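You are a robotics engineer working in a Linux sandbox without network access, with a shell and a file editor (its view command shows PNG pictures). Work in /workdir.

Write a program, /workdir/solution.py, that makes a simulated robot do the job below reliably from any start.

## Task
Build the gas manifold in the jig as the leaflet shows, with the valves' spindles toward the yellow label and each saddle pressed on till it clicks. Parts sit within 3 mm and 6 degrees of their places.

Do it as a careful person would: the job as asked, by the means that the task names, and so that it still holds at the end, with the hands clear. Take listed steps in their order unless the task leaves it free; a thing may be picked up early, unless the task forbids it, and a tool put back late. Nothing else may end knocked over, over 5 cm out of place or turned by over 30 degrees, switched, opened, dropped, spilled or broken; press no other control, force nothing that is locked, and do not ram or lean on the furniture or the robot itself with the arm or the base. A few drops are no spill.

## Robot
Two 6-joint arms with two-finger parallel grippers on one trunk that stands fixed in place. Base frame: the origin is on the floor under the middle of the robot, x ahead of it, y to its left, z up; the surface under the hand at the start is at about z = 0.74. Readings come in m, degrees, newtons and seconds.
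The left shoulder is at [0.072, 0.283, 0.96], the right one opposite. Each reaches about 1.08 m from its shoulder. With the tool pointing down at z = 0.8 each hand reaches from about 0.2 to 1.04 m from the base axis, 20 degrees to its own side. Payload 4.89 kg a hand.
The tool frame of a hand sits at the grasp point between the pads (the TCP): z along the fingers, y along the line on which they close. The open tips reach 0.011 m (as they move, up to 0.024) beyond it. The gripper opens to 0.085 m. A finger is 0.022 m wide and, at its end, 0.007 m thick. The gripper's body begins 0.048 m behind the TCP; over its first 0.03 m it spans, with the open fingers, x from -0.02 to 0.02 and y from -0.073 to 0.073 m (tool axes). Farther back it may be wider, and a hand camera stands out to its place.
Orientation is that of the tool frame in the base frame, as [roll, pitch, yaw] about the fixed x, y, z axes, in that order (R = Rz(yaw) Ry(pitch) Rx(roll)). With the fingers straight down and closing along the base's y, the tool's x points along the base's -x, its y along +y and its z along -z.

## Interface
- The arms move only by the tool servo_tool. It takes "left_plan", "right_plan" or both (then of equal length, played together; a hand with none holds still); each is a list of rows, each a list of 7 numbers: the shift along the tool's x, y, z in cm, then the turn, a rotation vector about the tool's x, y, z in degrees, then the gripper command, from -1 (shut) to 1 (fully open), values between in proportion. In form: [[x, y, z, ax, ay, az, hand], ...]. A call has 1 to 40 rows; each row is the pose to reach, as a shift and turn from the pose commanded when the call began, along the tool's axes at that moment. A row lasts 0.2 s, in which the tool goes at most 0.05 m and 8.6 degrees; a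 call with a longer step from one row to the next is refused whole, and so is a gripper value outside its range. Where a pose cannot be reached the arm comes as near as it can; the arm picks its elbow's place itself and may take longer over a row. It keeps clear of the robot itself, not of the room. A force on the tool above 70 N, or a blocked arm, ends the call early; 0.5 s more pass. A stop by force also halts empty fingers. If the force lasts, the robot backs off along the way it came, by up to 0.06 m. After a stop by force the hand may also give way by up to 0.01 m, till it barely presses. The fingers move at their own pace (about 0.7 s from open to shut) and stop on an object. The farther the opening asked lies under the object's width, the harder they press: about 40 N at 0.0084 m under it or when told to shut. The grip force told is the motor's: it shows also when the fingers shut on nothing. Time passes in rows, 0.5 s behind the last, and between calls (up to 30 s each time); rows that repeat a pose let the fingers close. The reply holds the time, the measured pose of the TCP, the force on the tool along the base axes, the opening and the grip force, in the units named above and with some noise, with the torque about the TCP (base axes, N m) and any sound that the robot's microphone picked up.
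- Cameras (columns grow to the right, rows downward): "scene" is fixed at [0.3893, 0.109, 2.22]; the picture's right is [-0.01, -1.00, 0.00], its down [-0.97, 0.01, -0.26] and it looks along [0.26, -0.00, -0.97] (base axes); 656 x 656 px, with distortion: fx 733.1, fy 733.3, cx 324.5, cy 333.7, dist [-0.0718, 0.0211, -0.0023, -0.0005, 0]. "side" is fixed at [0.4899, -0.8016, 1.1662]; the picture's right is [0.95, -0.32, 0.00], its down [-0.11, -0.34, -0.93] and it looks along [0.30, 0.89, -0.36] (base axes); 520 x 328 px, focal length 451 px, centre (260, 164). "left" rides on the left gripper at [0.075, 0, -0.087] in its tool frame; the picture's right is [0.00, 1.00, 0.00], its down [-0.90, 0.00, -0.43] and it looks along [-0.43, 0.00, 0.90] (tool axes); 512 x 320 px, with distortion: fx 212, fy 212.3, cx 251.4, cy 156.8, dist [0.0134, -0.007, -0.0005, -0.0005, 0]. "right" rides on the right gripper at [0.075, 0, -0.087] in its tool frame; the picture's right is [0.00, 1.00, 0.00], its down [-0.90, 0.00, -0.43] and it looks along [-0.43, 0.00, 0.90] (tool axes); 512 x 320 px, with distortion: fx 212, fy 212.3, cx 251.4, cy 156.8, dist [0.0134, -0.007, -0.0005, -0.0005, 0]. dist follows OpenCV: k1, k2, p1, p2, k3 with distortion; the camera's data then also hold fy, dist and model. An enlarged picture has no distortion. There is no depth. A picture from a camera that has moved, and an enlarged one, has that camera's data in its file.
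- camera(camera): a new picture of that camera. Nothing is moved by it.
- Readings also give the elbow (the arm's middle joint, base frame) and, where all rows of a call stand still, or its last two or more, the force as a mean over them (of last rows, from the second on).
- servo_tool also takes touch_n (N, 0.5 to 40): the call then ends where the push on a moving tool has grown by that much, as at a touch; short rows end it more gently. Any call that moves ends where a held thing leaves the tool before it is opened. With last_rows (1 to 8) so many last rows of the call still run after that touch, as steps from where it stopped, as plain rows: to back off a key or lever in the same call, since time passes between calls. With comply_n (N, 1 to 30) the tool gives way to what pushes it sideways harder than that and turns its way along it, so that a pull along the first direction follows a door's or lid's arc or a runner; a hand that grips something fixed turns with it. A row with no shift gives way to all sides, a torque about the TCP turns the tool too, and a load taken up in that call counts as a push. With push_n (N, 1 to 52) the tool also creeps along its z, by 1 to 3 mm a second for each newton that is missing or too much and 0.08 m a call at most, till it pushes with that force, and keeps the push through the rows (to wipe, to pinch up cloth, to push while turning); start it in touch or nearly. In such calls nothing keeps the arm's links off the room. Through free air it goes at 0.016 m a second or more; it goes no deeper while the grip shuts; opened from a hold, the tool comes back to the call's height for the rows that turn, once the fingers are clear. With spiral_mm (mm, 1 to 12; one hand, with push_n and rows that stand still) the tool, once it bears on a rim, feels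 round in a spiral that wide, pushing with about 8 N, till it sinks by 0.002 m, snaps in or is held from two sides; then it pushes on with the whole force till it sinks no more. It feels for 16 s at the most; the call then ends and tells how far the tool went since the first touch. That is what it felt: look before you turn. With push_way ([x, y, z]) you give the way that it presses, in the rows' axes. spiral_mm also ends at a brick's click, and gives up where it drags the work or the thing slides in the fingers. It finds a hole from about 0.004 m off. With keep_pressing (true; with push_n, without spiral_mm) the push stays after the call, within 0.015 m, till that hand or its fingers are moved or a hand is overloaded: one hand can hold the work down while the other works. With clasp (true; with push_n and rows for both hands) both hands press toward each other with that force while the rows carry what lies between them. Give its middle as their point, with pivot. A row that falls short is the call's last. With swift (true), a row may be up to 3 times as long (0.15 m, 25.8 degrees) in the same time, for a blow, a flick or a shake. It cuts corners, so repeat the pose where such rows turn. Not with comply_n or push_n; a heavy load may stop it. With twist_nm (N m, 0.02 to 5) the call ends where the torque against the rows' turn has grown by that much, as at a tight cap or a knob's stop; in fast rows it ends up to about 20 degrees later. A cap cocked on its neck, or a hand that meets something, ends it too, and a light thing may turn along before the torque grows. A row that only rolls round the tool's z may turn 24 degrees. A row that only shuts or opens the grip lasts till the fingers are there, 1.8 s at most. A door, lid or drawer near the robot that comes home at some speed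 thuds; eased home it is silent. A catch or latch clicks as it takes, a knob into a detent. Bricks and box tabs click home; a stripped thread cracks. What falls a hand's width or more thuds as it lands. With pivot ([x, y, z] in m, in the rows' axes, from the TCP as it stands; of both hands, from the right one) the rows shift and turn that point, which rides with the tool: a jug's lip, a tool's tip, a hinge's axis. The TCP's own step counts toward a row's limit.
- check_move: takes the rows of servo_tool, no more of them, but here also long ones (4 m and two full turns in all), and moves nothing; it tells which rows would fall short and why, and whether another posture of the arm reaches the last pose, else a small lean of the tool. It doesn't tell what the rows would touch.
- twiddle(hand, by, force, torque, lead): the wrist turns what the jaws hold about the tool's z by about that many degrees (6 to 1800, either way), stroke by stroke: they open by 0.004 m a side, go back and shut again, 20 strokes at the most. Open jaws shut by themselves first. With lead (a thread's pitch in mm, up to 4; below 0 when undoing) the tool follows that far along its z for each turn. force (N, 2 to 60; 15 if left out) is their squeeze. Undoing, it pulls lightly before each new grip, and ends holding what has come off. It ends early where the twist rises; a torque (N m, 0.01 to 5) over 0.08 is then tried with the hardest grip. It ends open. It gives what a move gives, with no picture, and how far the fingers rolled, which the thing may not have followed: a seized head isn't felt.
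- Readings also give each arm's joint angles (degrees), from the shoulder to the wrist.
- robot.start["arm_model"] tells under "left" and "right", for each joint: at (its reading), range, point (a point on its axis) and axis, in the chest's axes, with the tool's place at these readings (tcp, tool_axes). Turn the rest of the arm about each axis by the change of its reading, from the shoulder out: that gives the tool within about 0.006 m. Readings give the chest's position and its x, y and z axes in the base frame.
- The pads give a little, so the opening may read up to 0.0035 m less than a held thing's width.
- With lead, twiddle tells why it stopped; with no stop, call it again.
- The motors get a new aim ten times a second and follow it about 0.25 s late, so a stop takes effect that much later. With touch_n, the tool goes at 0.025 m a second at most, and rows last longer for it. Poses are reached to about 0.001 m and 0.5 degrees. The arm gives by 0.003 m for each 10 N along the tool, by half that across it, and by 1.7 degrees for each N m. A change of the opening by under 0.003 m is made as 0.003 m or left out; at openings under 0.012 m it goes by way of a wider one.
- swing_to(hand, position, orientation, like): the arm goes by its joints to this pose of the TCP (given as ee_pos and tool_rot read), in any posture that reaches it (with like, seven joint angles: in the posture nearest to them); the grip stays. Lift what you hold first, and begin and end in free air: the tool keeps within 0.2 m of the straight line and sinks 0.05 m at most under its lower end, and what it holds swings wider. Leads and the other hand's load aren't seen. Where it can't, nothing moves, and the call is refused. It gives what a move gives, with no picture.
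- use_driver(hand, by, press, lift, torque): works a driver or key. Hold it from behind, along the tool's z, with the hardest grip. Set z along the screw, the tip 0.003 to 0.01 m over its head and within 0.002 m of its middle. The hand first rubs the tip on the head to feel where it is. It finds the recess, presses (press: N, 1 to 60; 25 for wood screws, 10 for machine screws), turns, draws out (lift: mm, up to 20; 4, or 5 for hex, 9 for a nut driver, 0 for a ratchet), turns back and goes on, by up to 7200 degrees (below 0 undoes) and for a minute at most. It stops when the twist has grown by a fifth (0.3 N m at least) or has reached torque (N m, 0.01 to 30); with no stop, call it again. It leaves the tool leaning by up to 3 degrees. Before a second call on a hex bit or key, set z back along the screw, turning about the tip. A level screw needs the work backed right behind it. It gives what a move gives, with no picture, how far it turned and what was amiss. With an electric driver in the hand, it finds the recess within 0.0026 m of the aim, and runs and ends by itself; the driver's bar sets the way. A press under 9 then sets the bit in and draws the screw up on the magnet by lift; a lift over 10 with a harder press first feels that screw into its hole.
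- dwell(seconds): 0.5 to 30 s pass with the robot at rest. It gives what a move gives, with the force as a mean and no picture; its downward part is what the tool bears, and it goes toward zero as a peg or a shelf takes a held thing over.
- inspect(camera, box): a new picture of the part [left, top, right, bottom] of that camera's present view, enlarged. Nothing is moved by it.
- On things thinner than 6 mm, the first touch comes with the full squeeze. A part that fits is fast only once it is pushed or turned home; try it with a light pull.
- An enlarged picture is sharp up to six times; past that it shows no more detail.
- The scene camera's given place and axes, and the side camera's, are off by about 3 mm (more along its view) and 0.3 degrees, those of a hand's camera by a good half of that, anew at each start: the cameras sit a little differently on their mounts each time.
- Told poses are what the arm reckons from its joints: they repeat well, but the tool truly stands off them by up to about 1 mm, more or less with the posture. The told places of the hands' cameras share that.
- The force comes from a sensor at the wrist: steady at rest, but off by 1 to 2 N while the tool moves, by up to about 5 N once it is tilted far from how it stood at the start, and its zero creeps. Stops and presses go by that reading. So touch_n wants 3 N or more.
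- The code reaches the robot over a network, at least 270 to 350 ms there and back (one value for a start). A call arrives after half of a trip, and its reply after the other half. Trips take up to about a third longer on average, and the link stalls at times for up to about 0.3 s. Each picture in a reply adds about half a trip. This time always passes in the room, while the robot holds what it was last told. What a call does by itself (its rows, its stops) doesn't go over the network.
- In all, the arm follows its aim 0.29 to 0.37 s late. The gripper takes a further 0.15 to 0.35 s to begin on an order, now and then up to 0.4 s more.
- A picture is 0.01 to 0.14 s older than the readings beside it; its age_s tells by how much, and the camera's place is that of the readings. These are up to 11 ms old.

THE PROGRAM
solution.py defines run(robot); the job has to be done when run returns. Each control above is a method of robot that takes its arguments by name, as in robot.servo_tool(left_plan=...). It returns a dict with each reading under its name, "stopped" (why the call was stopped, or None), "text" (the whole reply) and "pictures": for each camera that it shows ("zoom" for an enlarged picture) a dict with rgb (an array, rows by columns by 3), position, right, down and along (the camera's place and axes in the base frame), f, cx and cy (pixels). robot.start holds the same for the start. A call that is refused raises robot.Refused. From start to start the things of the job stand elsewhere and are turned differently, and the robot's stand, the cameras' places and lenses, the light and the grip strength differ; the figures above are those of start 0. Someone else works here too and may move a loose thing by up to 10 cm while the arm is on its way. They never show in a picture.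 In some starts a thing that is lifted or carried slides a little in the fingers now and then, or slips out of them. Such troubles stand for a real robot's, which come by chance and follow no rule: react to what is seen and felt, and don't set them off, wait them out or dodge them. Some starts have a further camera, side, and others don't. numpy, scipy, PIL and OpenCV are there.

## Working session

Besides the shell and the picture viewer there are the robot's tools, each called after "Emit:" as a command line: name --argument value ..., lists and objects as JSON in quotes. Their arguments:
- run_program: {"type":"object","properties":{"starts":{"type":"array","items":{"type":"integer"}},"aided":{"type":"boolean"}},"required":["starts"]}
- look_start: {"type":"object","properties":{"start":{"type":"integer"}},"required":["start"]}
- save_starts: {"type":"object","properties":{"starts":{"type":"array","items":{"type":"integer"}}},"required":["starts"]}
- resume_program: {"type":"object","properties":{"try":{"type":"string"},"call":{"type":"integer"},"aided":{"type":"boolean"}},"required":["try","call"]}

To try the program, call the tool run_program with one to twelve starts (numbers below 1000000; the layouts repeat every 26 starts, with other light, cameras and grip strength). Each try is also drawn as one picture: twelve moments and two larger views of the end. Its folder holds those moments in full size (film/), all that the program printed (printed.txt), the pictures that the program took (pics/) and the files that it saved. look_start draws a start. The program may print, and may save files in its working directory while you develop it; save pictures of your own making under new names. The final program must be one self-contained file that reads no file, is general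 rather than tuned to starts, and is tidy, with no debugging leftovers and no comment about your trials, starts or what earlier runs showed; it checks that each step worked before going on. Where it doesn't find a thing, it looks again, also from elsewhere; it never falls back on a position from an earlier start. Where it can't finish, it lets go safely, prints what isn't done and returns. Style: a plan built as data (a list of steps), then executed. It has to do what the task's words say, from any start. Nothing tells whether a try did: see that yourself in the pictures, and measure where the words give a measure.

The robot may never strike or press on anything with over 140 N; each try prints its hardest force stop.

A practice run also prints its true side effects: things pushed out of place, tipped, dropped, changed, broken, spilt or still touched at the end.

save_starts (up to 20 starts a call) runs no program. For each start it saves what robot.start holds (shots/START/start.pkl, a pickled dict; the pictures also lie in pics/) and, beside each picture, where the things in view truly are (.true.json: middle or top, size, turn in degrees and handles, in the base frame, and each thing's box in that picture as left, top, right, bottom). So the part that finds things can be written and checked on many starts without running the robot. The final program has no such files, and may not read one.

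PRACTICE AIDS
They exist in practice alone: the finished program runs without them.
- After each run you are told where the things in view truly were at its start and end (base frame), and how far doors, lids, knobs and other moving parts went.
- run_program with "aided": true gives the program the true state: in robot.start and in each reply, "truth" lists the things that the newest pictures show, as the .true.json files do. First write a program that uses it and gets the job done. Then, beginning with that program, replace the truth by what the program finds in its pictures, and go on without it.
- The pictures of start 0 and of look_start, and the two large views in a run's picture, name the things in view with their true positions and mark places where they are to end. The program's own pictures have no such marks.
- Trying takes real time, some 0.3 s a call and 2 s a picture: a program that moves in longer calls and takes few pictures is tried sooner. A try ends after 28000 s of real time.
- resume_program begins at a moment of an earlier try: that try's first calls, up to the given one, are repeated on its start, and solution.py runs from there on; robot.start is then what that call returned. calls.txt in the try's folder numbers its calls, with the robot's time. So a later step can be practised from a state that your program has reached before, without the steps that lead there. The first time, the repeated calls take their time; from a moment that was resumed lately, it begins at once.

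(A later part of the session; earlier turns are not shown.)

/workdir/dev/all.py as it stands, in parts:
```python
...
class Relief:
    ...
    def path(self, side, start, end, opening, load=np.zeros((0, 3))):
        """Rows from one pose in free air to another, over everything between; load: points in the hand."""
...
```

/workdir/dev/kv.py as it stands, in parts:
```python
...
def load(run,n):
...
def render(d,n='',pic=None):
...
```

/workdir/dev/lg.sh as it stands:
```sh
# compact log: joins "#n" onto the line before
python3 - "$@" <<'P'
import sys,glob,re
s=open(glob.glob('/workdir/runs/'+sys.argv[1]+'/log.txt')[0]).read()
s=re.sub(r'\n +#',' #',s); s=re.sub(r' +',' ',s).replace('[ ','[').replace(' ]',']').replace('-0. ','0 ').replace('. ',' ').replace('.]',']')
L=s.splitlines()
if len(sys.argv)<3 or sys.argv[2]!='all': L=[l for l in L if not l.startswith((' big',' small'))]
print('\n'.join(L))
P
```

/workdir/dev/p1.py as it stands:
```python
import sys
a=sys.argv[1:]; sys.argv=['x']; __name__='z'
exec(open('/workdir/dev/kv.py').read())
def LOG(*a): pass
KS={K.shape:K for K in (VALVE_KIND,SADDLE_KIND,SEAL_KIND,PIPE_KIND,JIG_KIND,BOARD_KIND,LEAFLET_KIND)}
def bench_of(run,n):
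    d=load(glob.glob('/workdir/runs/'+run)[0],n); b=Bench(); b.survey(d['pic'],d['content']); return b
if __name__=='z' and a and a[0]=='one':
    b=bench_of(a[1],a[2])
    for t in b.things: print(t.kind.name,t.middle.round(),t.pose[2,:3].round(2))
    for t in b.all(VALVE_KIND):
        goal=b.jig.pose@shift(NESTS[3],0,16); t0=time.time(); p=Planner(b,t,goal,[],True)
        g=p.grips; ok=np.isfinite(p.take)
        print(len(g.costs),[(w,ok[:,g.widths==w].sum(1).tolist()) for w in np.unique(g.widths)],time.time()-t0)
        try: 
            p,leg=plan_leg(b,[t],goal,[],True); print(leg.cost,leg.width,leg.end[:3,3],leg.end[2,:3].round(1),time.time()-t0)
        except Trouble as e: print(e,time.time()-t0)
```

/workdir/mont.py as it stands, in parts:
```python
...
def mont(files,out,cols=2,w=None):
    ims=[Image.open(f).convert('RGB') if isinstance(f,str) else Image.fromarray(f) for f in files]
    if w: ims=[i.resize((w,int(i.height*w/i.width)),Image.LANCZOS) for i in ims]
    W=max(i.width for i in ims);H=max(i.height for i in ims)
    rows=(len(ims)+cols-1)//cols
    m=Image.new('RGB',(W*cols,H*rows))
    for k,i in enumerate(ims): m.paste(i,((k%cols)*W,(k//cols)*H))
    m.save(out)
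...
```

```bash
cd /workdir; sh dev/lg.sh 039_start158 all | grep -B5 -A4 "TROUBLE" | cut -c1-190;  grep -h " shut 1[0-5]" runs/039_*/log.txt | awk '{printf "%s/%s/%s  ", $2,$3,$NF} END{print ""}'; cat > dev/seats.py <<'EOF'
# the last picture of each seal on its seat
import sys; A=sys.argv[1:]; sys.argv=['x']
exec(open('/workdir/dev/p1.py').read())
import re
ims=[]
for r in A:
    last={}
    for leg in open('/workdir/runs/%s/log.txt'%r).read().split('LEG t')[1:]:
        w=leg.split()
        if w[1]=='seal' and ' lowered' in leg:
            m=re.findall(r' look seal .*\n +#(\d+)',leg)
            if m: last[w[2]]=m[-1]
    ims+=[render(load('/workdir/runs/'+r,n),r[-3:]+' s'+k) for k,n in last.items()]
mont(ims,'/workdir/v/a.png',4,360)
EOF
python3 dev/seats.py 039_start159 039_start161 038_start133 038_start142
```

```text
 !! ['heard: snap'] stopped in row 16 (left hand): the force on the tool changed by as much as was asked; the commanded pose now l
 press 22 0.5999999999999996 -0.0
LEG t 413.9 saddle 2 over its valve R [812 -258] w 25.6 c 4.9 tilt [-45 45] 
 look saddle 0.94 [-0.1 0.3 0.1] [0 -0.1 0.4] #43
 shut 6.1 0.1 [0.4 0.4 0.2] 20.0
TROUBLE saddle 2 over its valve: the fingers didn't shut on the saddle as they should
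 leaflet 0.75 912 [-0.9 -2.1]
 big seal board 0.78 [955 -289]
 small saddle 1.03 [1014 -37 748]
 small valve 0.28 [826 271 785]
15.6/3.3/1.7  15.2/2.6/1.7  14.7/6.2/3.4  15.2/3.8/1.7  15.2/3.3/1.7  15.6/3.2/1.7  15.6/4.6/1.7  15.2/4.4/1.7  14.8/2.5/1.7  15.1/4.9/1.7  14.8/8.8/3.4  15.1/5.5/1.7  15.6/6.9/1.7  15.6/5.8/1.7  15.6/8.9/1.7  15.6/8.6/1.7  14.9/9.4/3.4  15.7/4.5/1.7  14.9/9.7/3.4  15.1/3.9/1.7  15.2/8.2/1.7  15.2/4.7/1.7  15.6/8.4/1.7  15.6/8.2/1.7  15.6/16.1/3.4  15.2/3.9/1.7  15.6/6.8/1.7  15.6/4.9/1.7  12.8/1.4/3.4  
```

View /workdir/v/a.png

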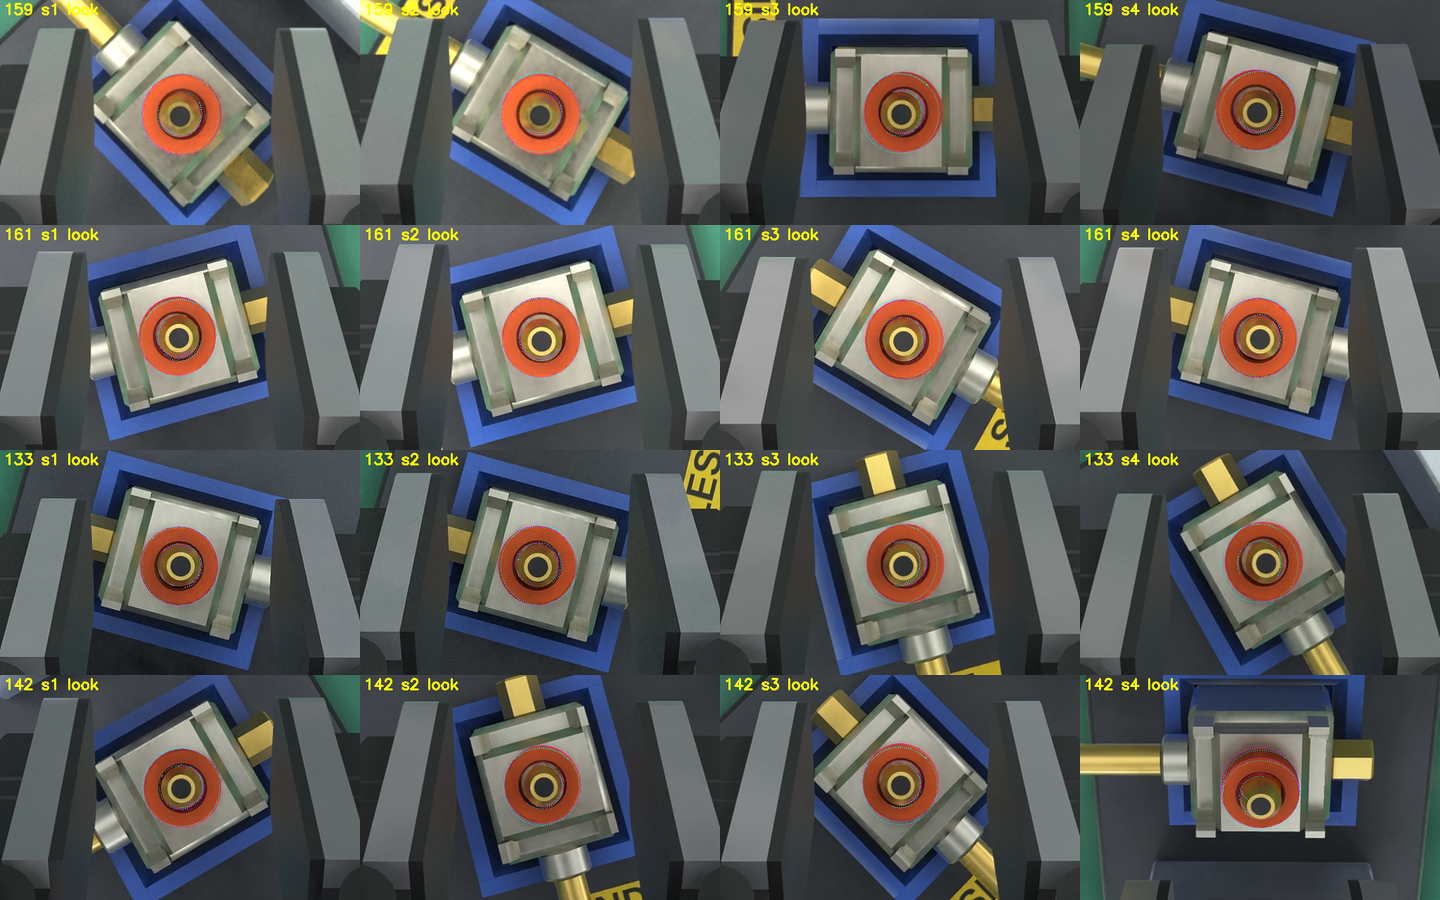

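```bash
cd /workdir; cp -r dev/src dev/src_039; sed -n 1,95p dev/src/50_bench.py; sh dev/final.sh; grep -n -i -E "\b(run [0-9]|start [0-9]|trial|debug|todo|pickle|open\(|truth)" solution.py; python3 -m pyflakes solution.py 2>&1 | head
```

```text
# ---------------------------------------------------------------- the bench

TOP_GRAIN = 0.8
BEYOND_REACH = 80
FOUND, SURE = 0.45, 0.62
LYING = (10, 10, 0.02, 0.02, 0.02, 10)
GRID = (BENCH_AREA[1] - BENCH_AREA[0]).astype(int)


def patches(rows, columns):
    """The corners of overlapping patches that cover the bench."""
    size = (BENCH_AREA[1] - BENCH_AREA[0]) / (rows, columns)
    return [section(2, BENCH_Z + 10, rect(*size / 2 + 15, BENCH_AREA[0] + size * np.add(index, 0.5)))
            for index in np.ndindex(rows, columns)]


def top_view(tiles, masks=None):
    """Pictures from one place, joined into one that looks straight down; and where it has content."""
    eye = tiles[0].eye
    size = (GRID[::-1] / TOP_GRAIN).astype(int)
    view = Picture(np.zeros((*size[::-1], 3)), frame([[0, -1, 0], [-1, 0, 0], [0, 0, -1]], eye),
                   (eye[2] - BENCH_Z) / TOP_GRAIN, (BENCH_AREA[1] - eye[:2])[::-1] / TOP_GRAIN)
    weights = np.zeros(size[::-1], np.float32)
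    for tile, mask in zip(tiles, masks or [False] * len(tiles)):
        quad = np.float32([(0.4, 0.4), (0.6, 0.4), (0.6, 0.6), (0.4, 0.6)] * tile.size)
        warp = cv2.getPerspectiveTransform(quad, np.float32(view.project(eye + tile.rays(quad) * 500)))
        content = np.pad(np.ones(tile.size[::-1], np.uint8) & ~np.asarray(mask), 1)
        weight = cv2.warpPerspective(cv2.distanceTransform(content, cv2.DIST_L2, 3)[1:-1, 1:-1] ** 2, warp, size)
        view.rgb += weight[..., None] * cv2.warpPerspective(tile.rgb, warp, size, borderMode=cv2.BORDER_REPLICATE)
        weights += weight
    view.rgb /= np.maximum(weights, 1e-3)[..., None]
    return view, weights > 9


def peaks_of(mask, scale, least):
    """The pixels where a mask is densest, densest first, no two within about twice the scale."""
    shrink = max(1, int(scale / TOP_GRAIN / 4))
    small = cv2.resize(np.float32(mask), None, fx=1 / shrink, fy=1 / shrink, interpolation=cv2.INTER_AREA)
    sigma = scale / TOP_GRAIN / shrink
    density = cv2.GaussianBlur(small, (0, 0), sigma, borderType=cv2.BORDER_CONSTANT)
    while density.max() * 2 * np.pi * scale ** 2 > least:
        peak = cv2.minMaxLoc(density)[3]
        yield (np.array(peak) + 0.5) * shrink - 0.5
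        cv2.circle(density, peak, int(2.5 * sigma), 0, -1)


def to_grid(mask):
    """A top view's mask as a map over the bench, indexed by x and y in mm."""
    return cv2.resize(np.uint8(mask[::-1, ::-1]), tuple(GRID[::-1]), interpolation=cv2.INTER_NEAREST) > 0


def cells(points):
    index = np.clip((points[..., :2] - BENCH_AREA[0] + 0.5).astype(np.int32), 0, GRID - 1)
    return index[..., 0], index[..., 1]


Spot = namedtuple("Spot", "score point kinds")


class Bench:
    """What lies on the bench, as far as it has been seen. Spots are patches that couldn't be
    told from afar; doubts are places where what seemed to lie there did not."""

    def __init__(self):
        self.things, self.spots, self.doubts = [], [], []
        self.top = np.zeros(GRID, bool)
        self.bare = np.zeros(GRID, bool)
        self.clutter = np.zeros(GRID, bool)

    def all(self, *kinds):
        return [thing for thing in self.things if thing.kind in kinds]

    def loose(self, kind):
        return [thing for thing in self.all(kind) if not thing.built]

    @property
    def jig(self):
        return next(iter(self.all(JIG_KIND)), None)

    def near(self, point, distance, but=None):
        return [thing for thing in self.things if thing is not but
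                and np.linalg.norm(thing.middle - point) < distance + thing.shape.radius]

    def on_jig(self, point):
        return self.jig and (abs(apply(inv(self.jig.pose), point)[:2]) < JIG.corners.max(0)[:2] + 8).all()

    def pipe_shadow(self, margin=0):
        """Points on the bench under the place where the pipe goes, and a margin round them."""
        line = np.linspace(PIPE.corners.min(0), PIPE.corners.max(0), 90) * [1, 0, 0]
        return apply(self.jig.pose, (line[:, None] + section(2, 0, circle(margin))).reshape(-1, 3))

    def at_seat(self, step, thing):
        """Whether a thing lies on or close by the step's seat."""
        return np.linalg.norm(thing.middle - apply(self.jig.pose @ step.seat, thing.shape.middle)) < 10

2127 lines
python3.13: No module named pyflakes
```

```bash
cd /workdir && wc -l solution.py && ls runs | tail -5
```

```text
2126 solution.py
039_start158
039_start159
039_start160
039_start161
039_start162
```

Emit:
run_program --starts '[13,14,15,16,17,18]'

```text
start 13: the program ran to its end; ended at 1112 s after 414 calls; force stops 0; side effects: none; picture: runs/040_start13/film.png
truly, at the start (base frame, m): short manifold pipe middle [0.716, 0.022, 0.769], turned -86.0 degrees; clip-on valve middle [0.888, 0.292, 0.758], turned -86.0 degrees; valve seal middle [0.95, -0.202, 0.762], turned -79.0 degrees; clip-on valve middle [0.752, 0.319, 0.758], turned -30.0 degrees; valve seal middle [0.958, -0.243, 0.762], turned -79.0 degrees; clip-on valve middle [0.944, 0.475, 0.758], turned 4.0 degrees; valve seal middle [0.967, -0.284, 0.762], turned -79.0 degrees; clip-on valve middle [0.92, 0.06, 0.758], turned 10.0 degrees; valve seal middle [0.975, -0.326, 0.762], turned -79.0 degrees; spring saddle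 middle [0.95, -0.138, 0.748], turned 136.0 degrees; spring saddle middle [0.754, -0.307, 0.748], turned -16.0 degrees; spring saddle middle [0.93, -0.047, 0.748], turned -139.0 degrees; spring saddle middle [0.723, -0.249, 0.748], turned -42.0 degrees
truly, at the end (base frame, m): short manifold pipe middle [0.83, -0.045, 0.813], turned -90.0 degrees; clip-on valve middle [0.819, -0.037, 0.774], turned -90.0 degrees; valve seal middle [0.83, -0.037, 0.784], turned 116.0 degrees; clip-on valve middle [0.82, 0.113, 0.774], turned -90.0 degrees; valve seal middle [0.831, 0.113, 0.784], turned -138.0 degrees; clip-on valve middle [0.819, 0.038, 0.774], turned -90.0 degrees; valve seal middle [0.83, -0.112, 0.784], turned -21.0 degrees; clip-on valve middle [0.819, -0.112, 0.774], turned -90.0 degrees; valve seal middle [0.83, 0.037, 0.784], turned -167.0 degrees; spring saddle middle [0.83, -0.112, 0.791], turned -91.0 degrees; spring saddle middle [0.83, 0.038, 0.791], turned -90.0 degrees; spring saddle middle [0.83, -0.037, 0.791], turned -90.0 degrees; spring saddle middle [0.831, 0.113, 0.791], turned -90.0 degrees
valve 1 in its nest: the valve isn't where it was
pipe on the valves: stopped in row 4 (right hand): the held thing left the tool; the commanded pose is now the measured one
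pipe on the valves: the pipe wouldn't go into its place
saddle 4 over its valve: stopped in row 13 (right hand): the held thing left the tool; the commanded pose is now the measured one

start 14: the program ran to its end; ended at 711 s after 302 calls; force stops 0; side effects: none; picture: runs/040_start14/film.png
truly, at the start (base frame, m): short manifold pipe middle [0.718, 0.185, 0.769], turned -90.0 degrees; clip-on valve middle [0.817, 0.527, 0.758], turned -149.0 degrees; valve seal middle [0.802, -0.228, 0.762], turned -90.0 degrees; clip-on valve middle [0.996, 0.473, 0.758], turned 2.0 degrees; valve seal middle [0.802, -0.27, 0.762], turned -90.0 degrees; clip-on valve middle [0.944, 0.254, 0.758], turned 158.0 degrees; valve seal middle [0.801, -0.312, 0.762], turned -90.0 degrees; clip-on valve middle [0.977, 0.155, 0.758], turned 1.0 degrees; valve seal middle [0.801, -0.354, 0.762], turned -90.0 degrees; spring saddle middle [0.697, -0.339, 0.748], turned -178.0 degrees; spring saddle middle [0.674, -0.12, 0.748], turned -80.0 degrees; spring saddle middle [0.722, -0.269, 0.748], turned 121.0 degrees; spring saddle middle [0.933, -0.148, 0.748], turned 71.0 degrees; seal board middle [0.802, -0.291, 0.751], turned -90.0 degrees
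truly, at the end (base frame, m): short manifold pipe middle [0.83, 0.054, 0.813], turned -90.0 degrees; clip-on valve middle [0.82, 0.137, 0.774], turned -90.0 degrees; valve seal middle [0.83, 0.062, 0.784], turned -110.0 degrees; clip-on valve middle [0.819, 0.062, 0.774], turned -90.0 degrees; valve seal middle [0.83, 0.213, 0.784], turned 47.0 degrees; clip-on valve middle [0.819, 0.212, 0.774], turned -90.0 degrees; valve seal middle [0.83, 0.137, 0.784], turned 26.0 degrees; clip-on valve middle [0.819, -0.013, 0.774], turned -90.0 degrees; valve seal middle [0.83, -0.013, 0.784], turned 105.0 degrees; spring saddle middle [0.83, -0.013, 0.791], turned -90.0 degrees; spring saddle middle [0.831, 0.137, 0.791], turned 89.0 degrees; spring saddle middle [0.83, 0.062, 0.791], turned -90.0 degrees; spring saddle middle [0.83, 0.212, 0.791], turned -90.0 degrees
valve 4 in its nest: stopped in row 2 (left hand): the held thing left the tool; the commanded pose is now the measured one
saddle 4 over its valve: stopped in row 15 (right hand): the held thing left the tool; the commanded pose is now the measured one

start 15: the program ran to its end; ended at 697 s after 286 calls; force stops 0; side effects: none; picture: runs/040_start15/film.png
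truly, at the start (base frame, m): short manifold pipe middle [0.724, 0.152, 0.769], turned -86.0 degrees; clip-on valve middle [0.97, 0.315, 0.758], turned -44.0 degrees; valve seal middle [0.895, -0.234, 0.762], turned -56.0 degrees; clip-on valve middle [0.821, 0.428, 0.758], turned -18.0 degrees; valve seal middle [0.919, -0.268, 0.762], turned -56.0 degrees; clip-on valve middle [0.683, 0.441, 0.758], turned 140.0 degrees; valve seal middle [0.942, -0.303, 0.762], turned -56.0 degrees; clip-on valve middle [0.95, 0.422, 0.758], turned -15.0 degrees; valve seal middle [0.966, -0.338, 0.762], turned -56.0 degrees; spring saddle middle [0.76, -0.185, 0.748], turned -41.0 degrees; spring saddle middle [0.705, -0.194, 0.748], turned 113.0 degrees; spring saddle middle [0.935, -0.017, 0.748], turned -63.0 degrees; spring saddle middle [1.008, -0.414, 0.748], turned -77.0 degrees
truly, at the end (base frame, m): short manifold pipe middle [0.83, 0.004, 0.813], turned -90.0 degrees; clip-on valve middle [0.82, -0.063, 0.774], turned -90.0 degrees; valve seal middle [0.83, 0.012, 0.784], turned 120.0 degrees; clip-on valve middle [0.82, 0.162, 0.774], turned -90.0 degrees; valve seal middle [0.83, 0.162, 0.784], turned -134.0 degrees; clip-on valve middle [0.819, 0.012, 0.774], turned -90.0 degrees; valve seal middle [0.83, -0.063, 0.784], turned 112.0 degrees; clip-on valve middle [0.819, 0.088, 0.774], turned -90.0 degrees; valve seal middle [0.83, 0.087, 0.784], turned 16.0 degrees; spring saddle middle [0.831, 0.162, 0.791], turned -90.0 degrees; spring saddle middle [0.83, 0.088, 0.791], turned -90.0 degrees; spring saddle middle [0.831, -0.063, 0.791], turned 90.0 degrees; spring saddle middle [0.83, 0.012, 0.791], turned -91.0 degrees
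seal 3 on its spigot: stopped in row 2 (right hand): the held thing left the tool; the commanded pose is now the measured one

start 16: the program ran to its end; ended at 754 s after 308 calls; force stops 0; side effects: none; picture: runs/040_start16/film.png
truly, at the start (base frame, m): short manifold pipe middle [0.722, -0.025, 0.769], turned 82.0 degrees; clip-on valve middle [0.69, 0.42, 0.758], turned 0.0 degrees; valve seal middle [0.944, -0.169, 0.762], turned -114.0 degrees; clip-on valve middle [0.739, 0.267, 0.758], turned 4.0 degrees; valve seal middle [0.927, -0.207, 0.762], turned -114.0 degrees; clip-on valve middle [0.794, 0.475, 0.758], turned 22.0 degrees; valve seal middle [0.91, -0.245, 0.762], turned -114.0 degrees; clip-on valve middle [0.93, 0.229, 0.758], turned -21.0 degrees; valve seal middle [0.893, -0.284, 0.762], turned -114.0 degrees; spring saddle middle [0.723, -0.339, 0.748], turned -158.0 degrees; spring saddle middle [1.039, -0.395, 0.748], turned -53.0 degrees; spring saddle middle [0.96, -0.473, 0.748], turned 12.0 degrees; spring saddle middle [1.072, -0.188, 0.748], turned -108.0 degrees
truly, at the end (base frame, m): short manifold pipe middle [0.829, -0.046, 0.813], turned -90.0 degrees; clip-on valve middle [0.819, 0.038, 0.774], turned -90.0 degrees; clip-on valve middle [0.819, -0.113, 0.774], turned -90.0 degrees; clip-on valve middle [0.819, 0.113, 0.774], turned -90.0 degrees; valve seal middle [0.83, 0.038, 0.784], turned -138.0 degrees; clip-on valve middle [0.819, -0.037, 0.774], turned -90.0 degrees; valve seal middle [0.83, 0.113, 0.784], turned 175.0 degrees; spring saddle middle [0.83, -0.113, 0.791], turned 90.0 degrees; spring saddle middle [0.83, 0.038, 0.791], turned -90.0 degrees; spring saddle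 middle [0.83, 0.113, 0.791], turned -90.0 degrees; spring saddle middle [0.83, -0.037, 0.791], turned -90.0 degrees
valve 1 in its nest: the valve isn't where it was

start 17: the program ran to its end; ended at 762 s after 315 calls; force stops 0; side effects: none; picture: runs/040_start17/film.png
truly, at the start (base frame, m): short manifold pipe middle [0.694, 0.009, 0.769], turned -76.0 degrees; clip-on valve middle [0.771, 0.462, 0.758], turned -42.0 degrees; valve seal middle [0.92, -0.147, 0.762], turned -125.0 degrees; clip-on valve middle [0.965, 0.114, 0.758], turned 52.0 degrees; valve seal middle [0.896, -0.181, 0.762], turned -125.0 degrees; clip-on valve middle [0.921, 0.419, 0.758], turned 65.0 degrees; valve seal middle [0.872, -0.215, 0.762], turned -125.0 degrees; clip-on valve middle [0.971, 0.286, 0.758], turned 154.0 degrees; valve seal middle [0.848, -0.25, 0.762], turned -125.0 degrees; spring saddle middle [0.642, -0.439, 0.748], turned -6.0 degrees; spring saddle middle [0.88, -0.485, 0.748], turned -142.0 degrees; spring saddle middle [0.779, -0.265, 0.748], turned 175.0 degrees; spring saddle middle [0.748, -0.376, 0.748], turned 53.0 degrees
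truly, at the end (base frame, m): short manifold pipe middle [0.829, 0.005, 0.813], turned -90.0 degrees; clip-on valve middle [0.819, 0.163, 0.774], turned -90.0 degrees; clip-on valve middle [0.819, -0.063, 0.774], turned -90.0 degrees; clip-on valve middle [0.819, 0.087, 0.774], turned -89.0 degrees; valve seal middle [0.83, -0.063, 0.784], turned 135.0 degrees; clip-on valve middle [0.819, 0.013, 0.774], turned -90.0 degrees; valve seal middle [0.83, 0.013, 0.784], turned 136.0 degrees; spring saddle middle [0.83, 0.088, 0.791], turned -90.0 degrees; spring saddle middle [0.83, 0.013, 0.791], turned -90.0 degrees; spring saddle middle [0.83, -0.063, 0.791], turned 90.0 degrees; spring saddle middle [0.83, 0.163, 0.791], turned -90.0 degrees
saddle 1 over its valve: the fingers didn't shut on the saddle as they should

start 18: the program ran to its end; ended at 740 s after 291 calls; force stops 0; side effects: none; picture: runs/040_start18/film.png
truly, at the start (base frame, m): short manifold pipe middle [0.703, 0.141, 0.769], turned 97.0 degrees; clip-on valve middle [0.941, 0.101, 0.758], turned -158.0 degrees; valve seal middle [0.921, -0.154, 0.762], turned -98.0 degrees; clip-on valve middle [0.915, 0.224, 0.758], turned 176.0 degrees; valve seal middle [0.916, -0.196, 0.762], turned -98.0 degrees; clip-on valve middle [0.861, 0.405, 0.758], turned 127.0 degrees; valve seal middle [0.91, -0.238, 0.762], turned -98.0 degrees; clip-on valve middle [0.937, 0.31, 0.758], turned -107.0 degrees; valve seal middle [0.904, -0.279, 0.762], turned -98.0 degrees; spring saddle middle [0.778, -0.248, 0.748], turned 21.0 degrees; spring saddle middle [0.671, -0.33, 0.748], turned 124.0 degrees; spring saddle middle [1.02, -0.182, 0.748], turned 113.0 degrees;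 spring saddle middle [0.988, -0.325, 0.748], turned 109.0 degrees
truly, at the end (base frame, m): short manifold pipe middle [0.83, 0.004, 0.813], turned -90.0 degrees; clip-on valve middle [0.819, 0.013, 0.774], turned -89.0 degrees; clip-on valve middle [0.82, -0.063, 0.774], turned -90.0 degrees; clip-on valve middle [0.819, 0.162, 0.774], turned -90.0 degrees; clip-on valve middle [0.819, 0.088, 0.774], turned -90.0 degrees; spring saddle middle [0.83, 0.088, 0.791], turned -90.0 degrees; spring saddle middle [0.83, 0.162, 0.791], turned -90.0 degrees; spring saddle middle [0.831, -0.063, 0.791], turned 90.0 degrees; spring saddle middle [0.83, 0.013, 0.791], turned -90.0 degrees
```

View /workdir/runs/040_start18/film.png

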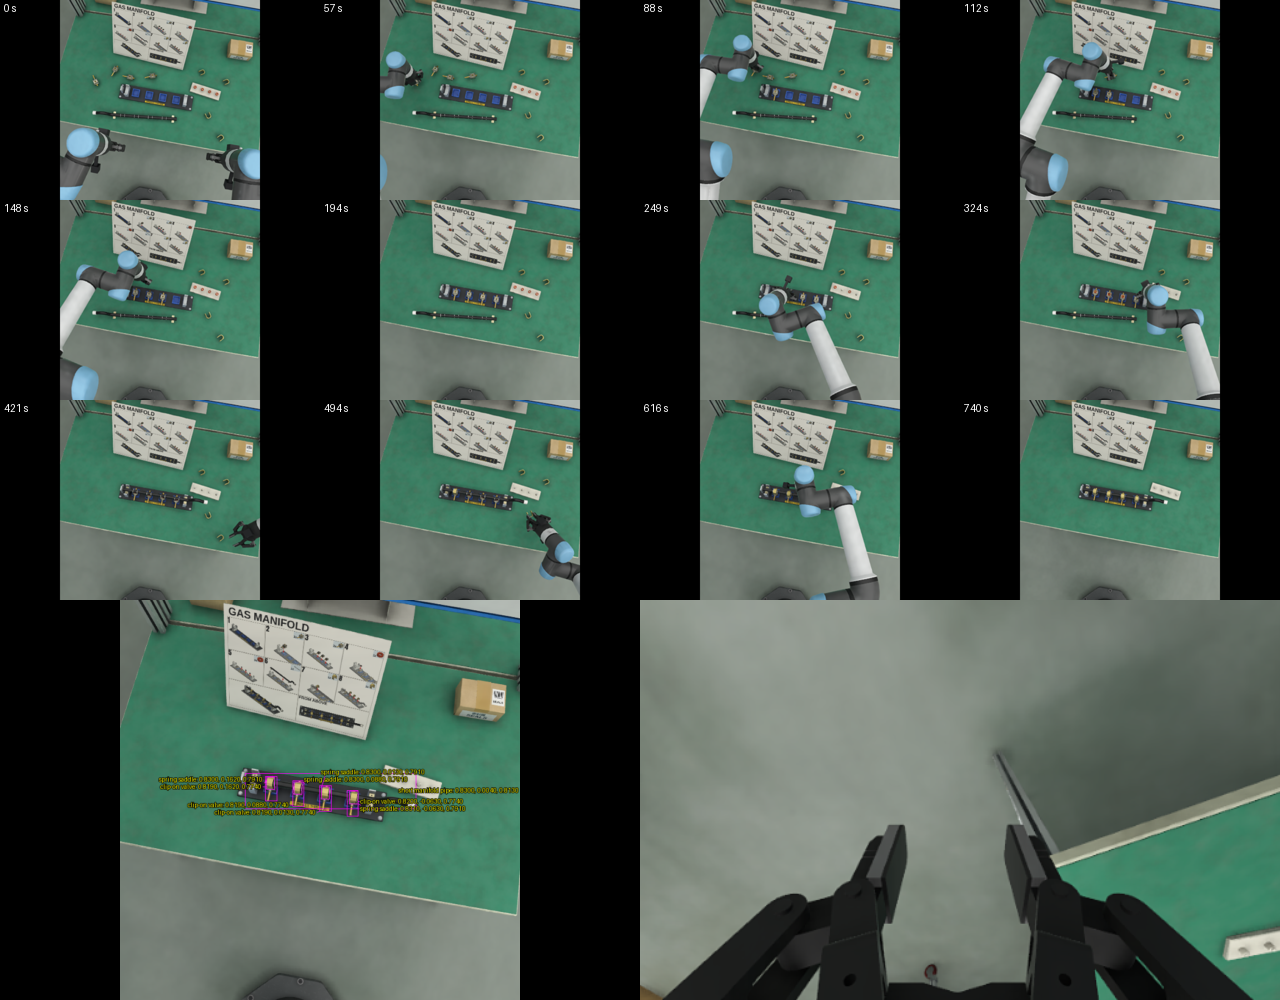

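```bash
cd /workdir && ls runs/040_start18 runs/040_start18/film | head -40; ls runs/040_start18/pics | wc -l; ls runs/040_start18/pics | grep png | tr '\n' ' ' | head -c 3000; echo; head -5 runs/040_start18/calls.txt; cat dev/seats.py
```

```text
runs/040_start18:
calls.txt
film
film.png
pics
printed.txt
solution.py

runs/040_start18/film:
00_0s.png
01_57s.png
02_88s.png
03_112s.png
04_148s.png
05_194s.png
06_249s.png
07_324s.png
08_421s.png
09_494s.png
10_616s.png
11_740s.png
148
000_left.png 000_right.png 000_scene.png 000_side.png 005_zoom.png 007_zoom.png 008_zoom.png 010_zoom.png 011_zoom.png 012_zoom.png 013_zoom.png 014_zoom.png 018_zoom.png 028_zoom.png 029_zoom.png 035_zoom.png 038_zoom.png 047_zoom.png 048_zoom.png 054_zoom.png 057_zoom.png 067_zoom.png 068_zoom.png 074_zoom.png 078_zoom.png 088_zoom.png 089_zoom.png 095_zoom.png 102_zoom.png 110_zoom.png 111_zoom.png 116_zoom.png 119_zoom.png 127_zoom.png 128_zoom.png 133_zoom.png 137_zoom.png 146_zoom.png 147_zoom.png 152_zoom.png 156_zoom.png 165_zoom.png 166_zoom.png 171_zoom.png 175_zoom.png 176_zoom.png 177_zoom.png 178_zoom.png 179_zoom.png 180_zoom.png 183_zoom.png 191_zoom.png 192_zoom.png 198_zoom.png 204_zoom.png 212_zoom.png 213_zoom.png 219_zoom.png 230_zoom.png 239_zoom.png 240_zoom.png 245_zoom.png 255_zoom.png 262_zoom.png 268_zoom.png 277_zoom.png 278_zoom.png 283_zoom.png 293_zoom.png 300_zoom.png 309_zoom.png 316_zoom.png 317_zoom.png 322_zoom.png 
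1 3.6 s servo_tool
2 7.0 s servo_tool
3 8.9 s servo_tool
4 9.2 s inspect
5 11.4 s servo_tool
# the last picture of each seal on its seat
import sys; A=sys.argv[1:]; sys.argv=['x']
exec(open('/workdir/dev/p1.py').read())
import re
ims=[]
for r in A:
    last={}
    for leg in open('/workdir/runs/%s/log.txt'%r).read().split('LEG t')[1:]:
        w=leg.split()
        if w[1]=='seal' and ' lowered' in leg:
            m=re.findall(r' look seal .*\n +#(\d+)',leg)
            if m: last[w[2]]=m[-1]
    ims+=[render(load('/workdir/runs/'+r,n),r[-3:]+' s'+k) for k,n in last.items()]
mont(ims,'/workdir/v/a.png',4,360)
```

```bash
cd /workdir && cat > dev/seats2.py <<'E'
# FINAL runs: the pictures taken after each seal was laid, found from the pictures' camera data
import sys, json, glob, os
import numpy as np, cv2
from PIL import Image
run=sys.argv[1]; nums=sys.argv[2:]
ims=[]
for n in nums:
    f=glob.glob('/workdir/runs/%s/pics/%03d_*.png'%(run,int(n)))[0]
    im=cv2.imread(f); s=320/max(im.shape[:2]); im=cv2.resize(im,None,fx=s,fy=s,interpolation=cv2.INTER_AREA)
    c=np.zeros((320,320,3),np.uint8); c[:im.shape[0],:im.shape[1]]=im
    cv2.putText(c,run[-2:]+' #'+n,(4,16),0,0.55,(0,255,255),2); ims.append(c)
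while len(ims)%4: ims.append(np.zeros((320,320,3),np.uint8))
cv2.imwrite('/workdir/v/a.png',np.vstack([np.hstack(ims[i:i+4]) for i in range(0,len(ims),4)]))
E
python3 dev/seats2.py 040_start18 116 119 133 137 152 156 171 175 176 177 178 179
python3 - <<'E'
import cv2
im=cv2.imread('/workdir/runs/040_start18/film.png')
cv2.imwrite('/workdir/v/b.png',cv2.resize(im[930:1000,880:990],None,fx=6,fy=6,interpolation=cv2.INTER_CUBIC))
E
cat runs/040_start18/pics/119_zoom.json
```

```text
{"position": [0.909, -0.2969, 0.9417], "right": [-0.9653, -0.2614, -0.0025], "down": [-0.2605, 0.9626, -0.075], "along": [0.022, -0.0717, -0.9972], "f": 1180.2, "cx": 235.7, "cy": -66.3, "age_s": 0.033}
```

View /workdir/v/a.png

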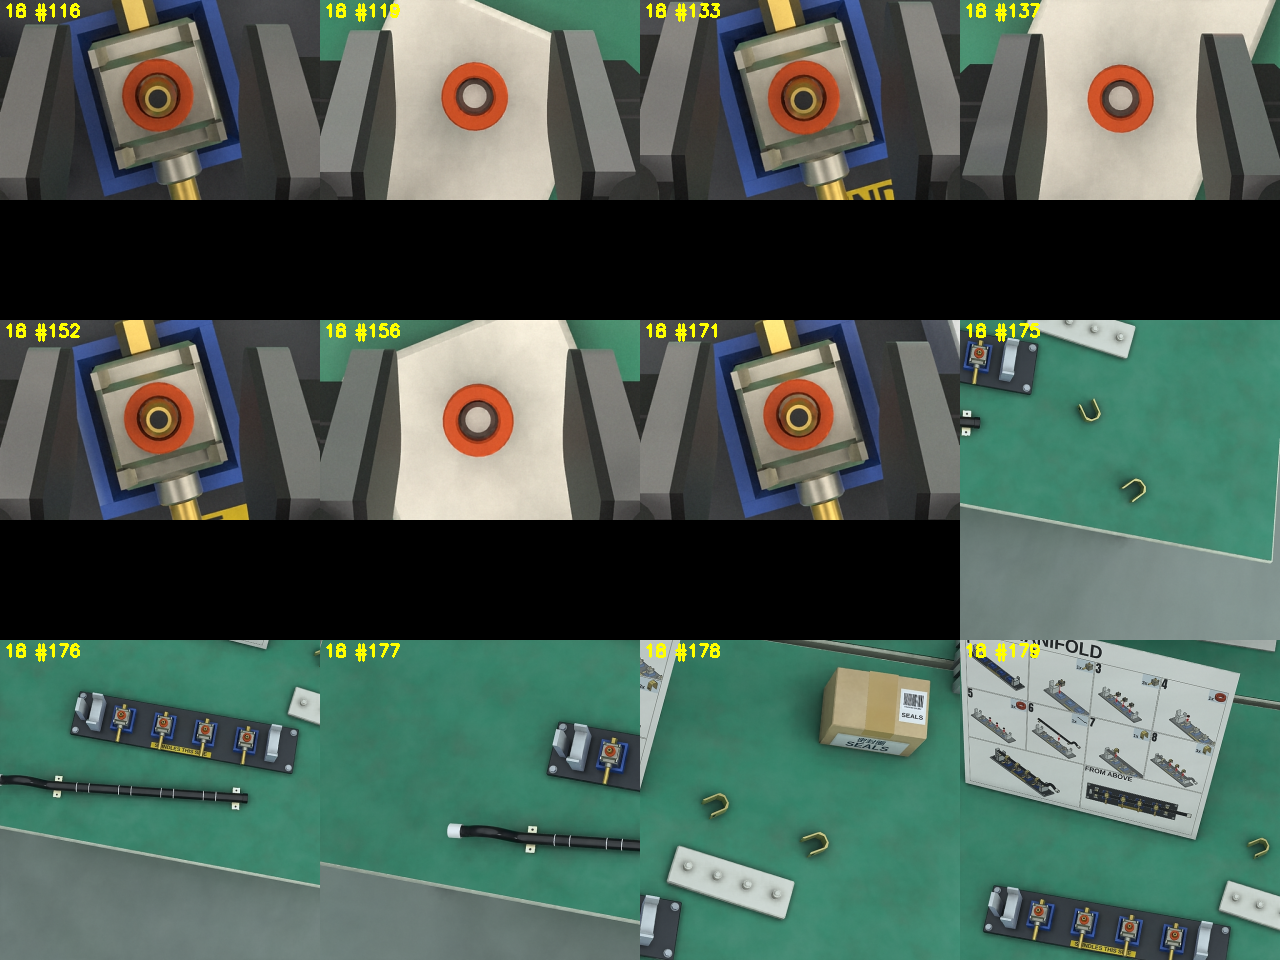

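View /workdir/v/b.png

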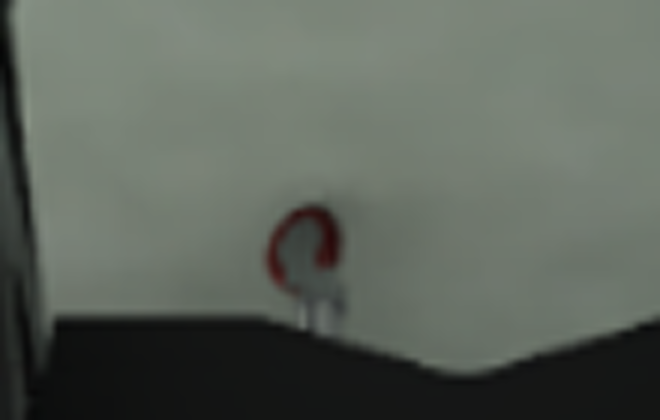

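```bash
cd /workdir && cat > dev/seats2.py <<'E'
# FINAL runs: hand-camera pictures that show a seal over a blue nest, the last one per nest
import sys, json, glob, os
import numpy as np, cv2
ims=[]
for run in sys.argv[1:]:
    last={}
    for f in sorted(glob.glob('/workdir/runs/%s/pics/*_zoom.png'%run), key=lambda s:int(os.path.basename(s).split('_')[0])):
        c=json.load(open(f[:-3]+'json'))
        if c['position'][2]>1.0: continue
        im=cv2.imread(f); b,g,r=[im[...,k].astype(int) for k in range(3)]
        org=(r>g*1.7)&(r>b*2)&(r>110); blue=(b>r*1.5)&(b>g*1.3)&(b>70)
        if org.mean()<0.012 or blue.mean()<0.02: continue
        v,u=np.nonzero(org); u=np.median(u); v=np.median(v)
        d=np.array(c['along'])+np.array(c['right'])*(u-c['cx'])/c['f']+np.array(c['down'])*(v-c['cy'])/c['f']
        p=np.array(c['position'])+d*(0.786-c['position'][2])/d[2]
        key=[k for k in last if abs(k-p[1])<0.03]
        if key: del last[key[0]]
        last[round(p[1],3)]=(f,im)
    row=[]
    for k in sorted(last,reverse=True):
        f,im=last[k]; s=320/im.shape[1]; im=cv2.resize(im,None,fx=s,fy=s,interpolation=cv2.INTER_AREA)[:200]
        c=np.zeros((200,320,3),np.uint8); c[:im.shape[0],:im.shape[1]]=im
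        cv2.putText(c,'%s #%s y=%.3f'%(run.split('start')[1],os.path.basename(f).split('_')[0],k),(4,16),0,0.55,(0,255,255),2); row.append(c)
    while len(row)%4 or not row: row.append(np.zeros((200,320,3),np.uint8))
    ims+=row
cv2.imwrite('/workdir/v/a.png',np.vstack([np.hstack(ims[i:i+4]) for i in range(0,len(ims),4)]))
E
python3 dev/seats2.py 040_start16 040_start17
```

```text
(no output)
```

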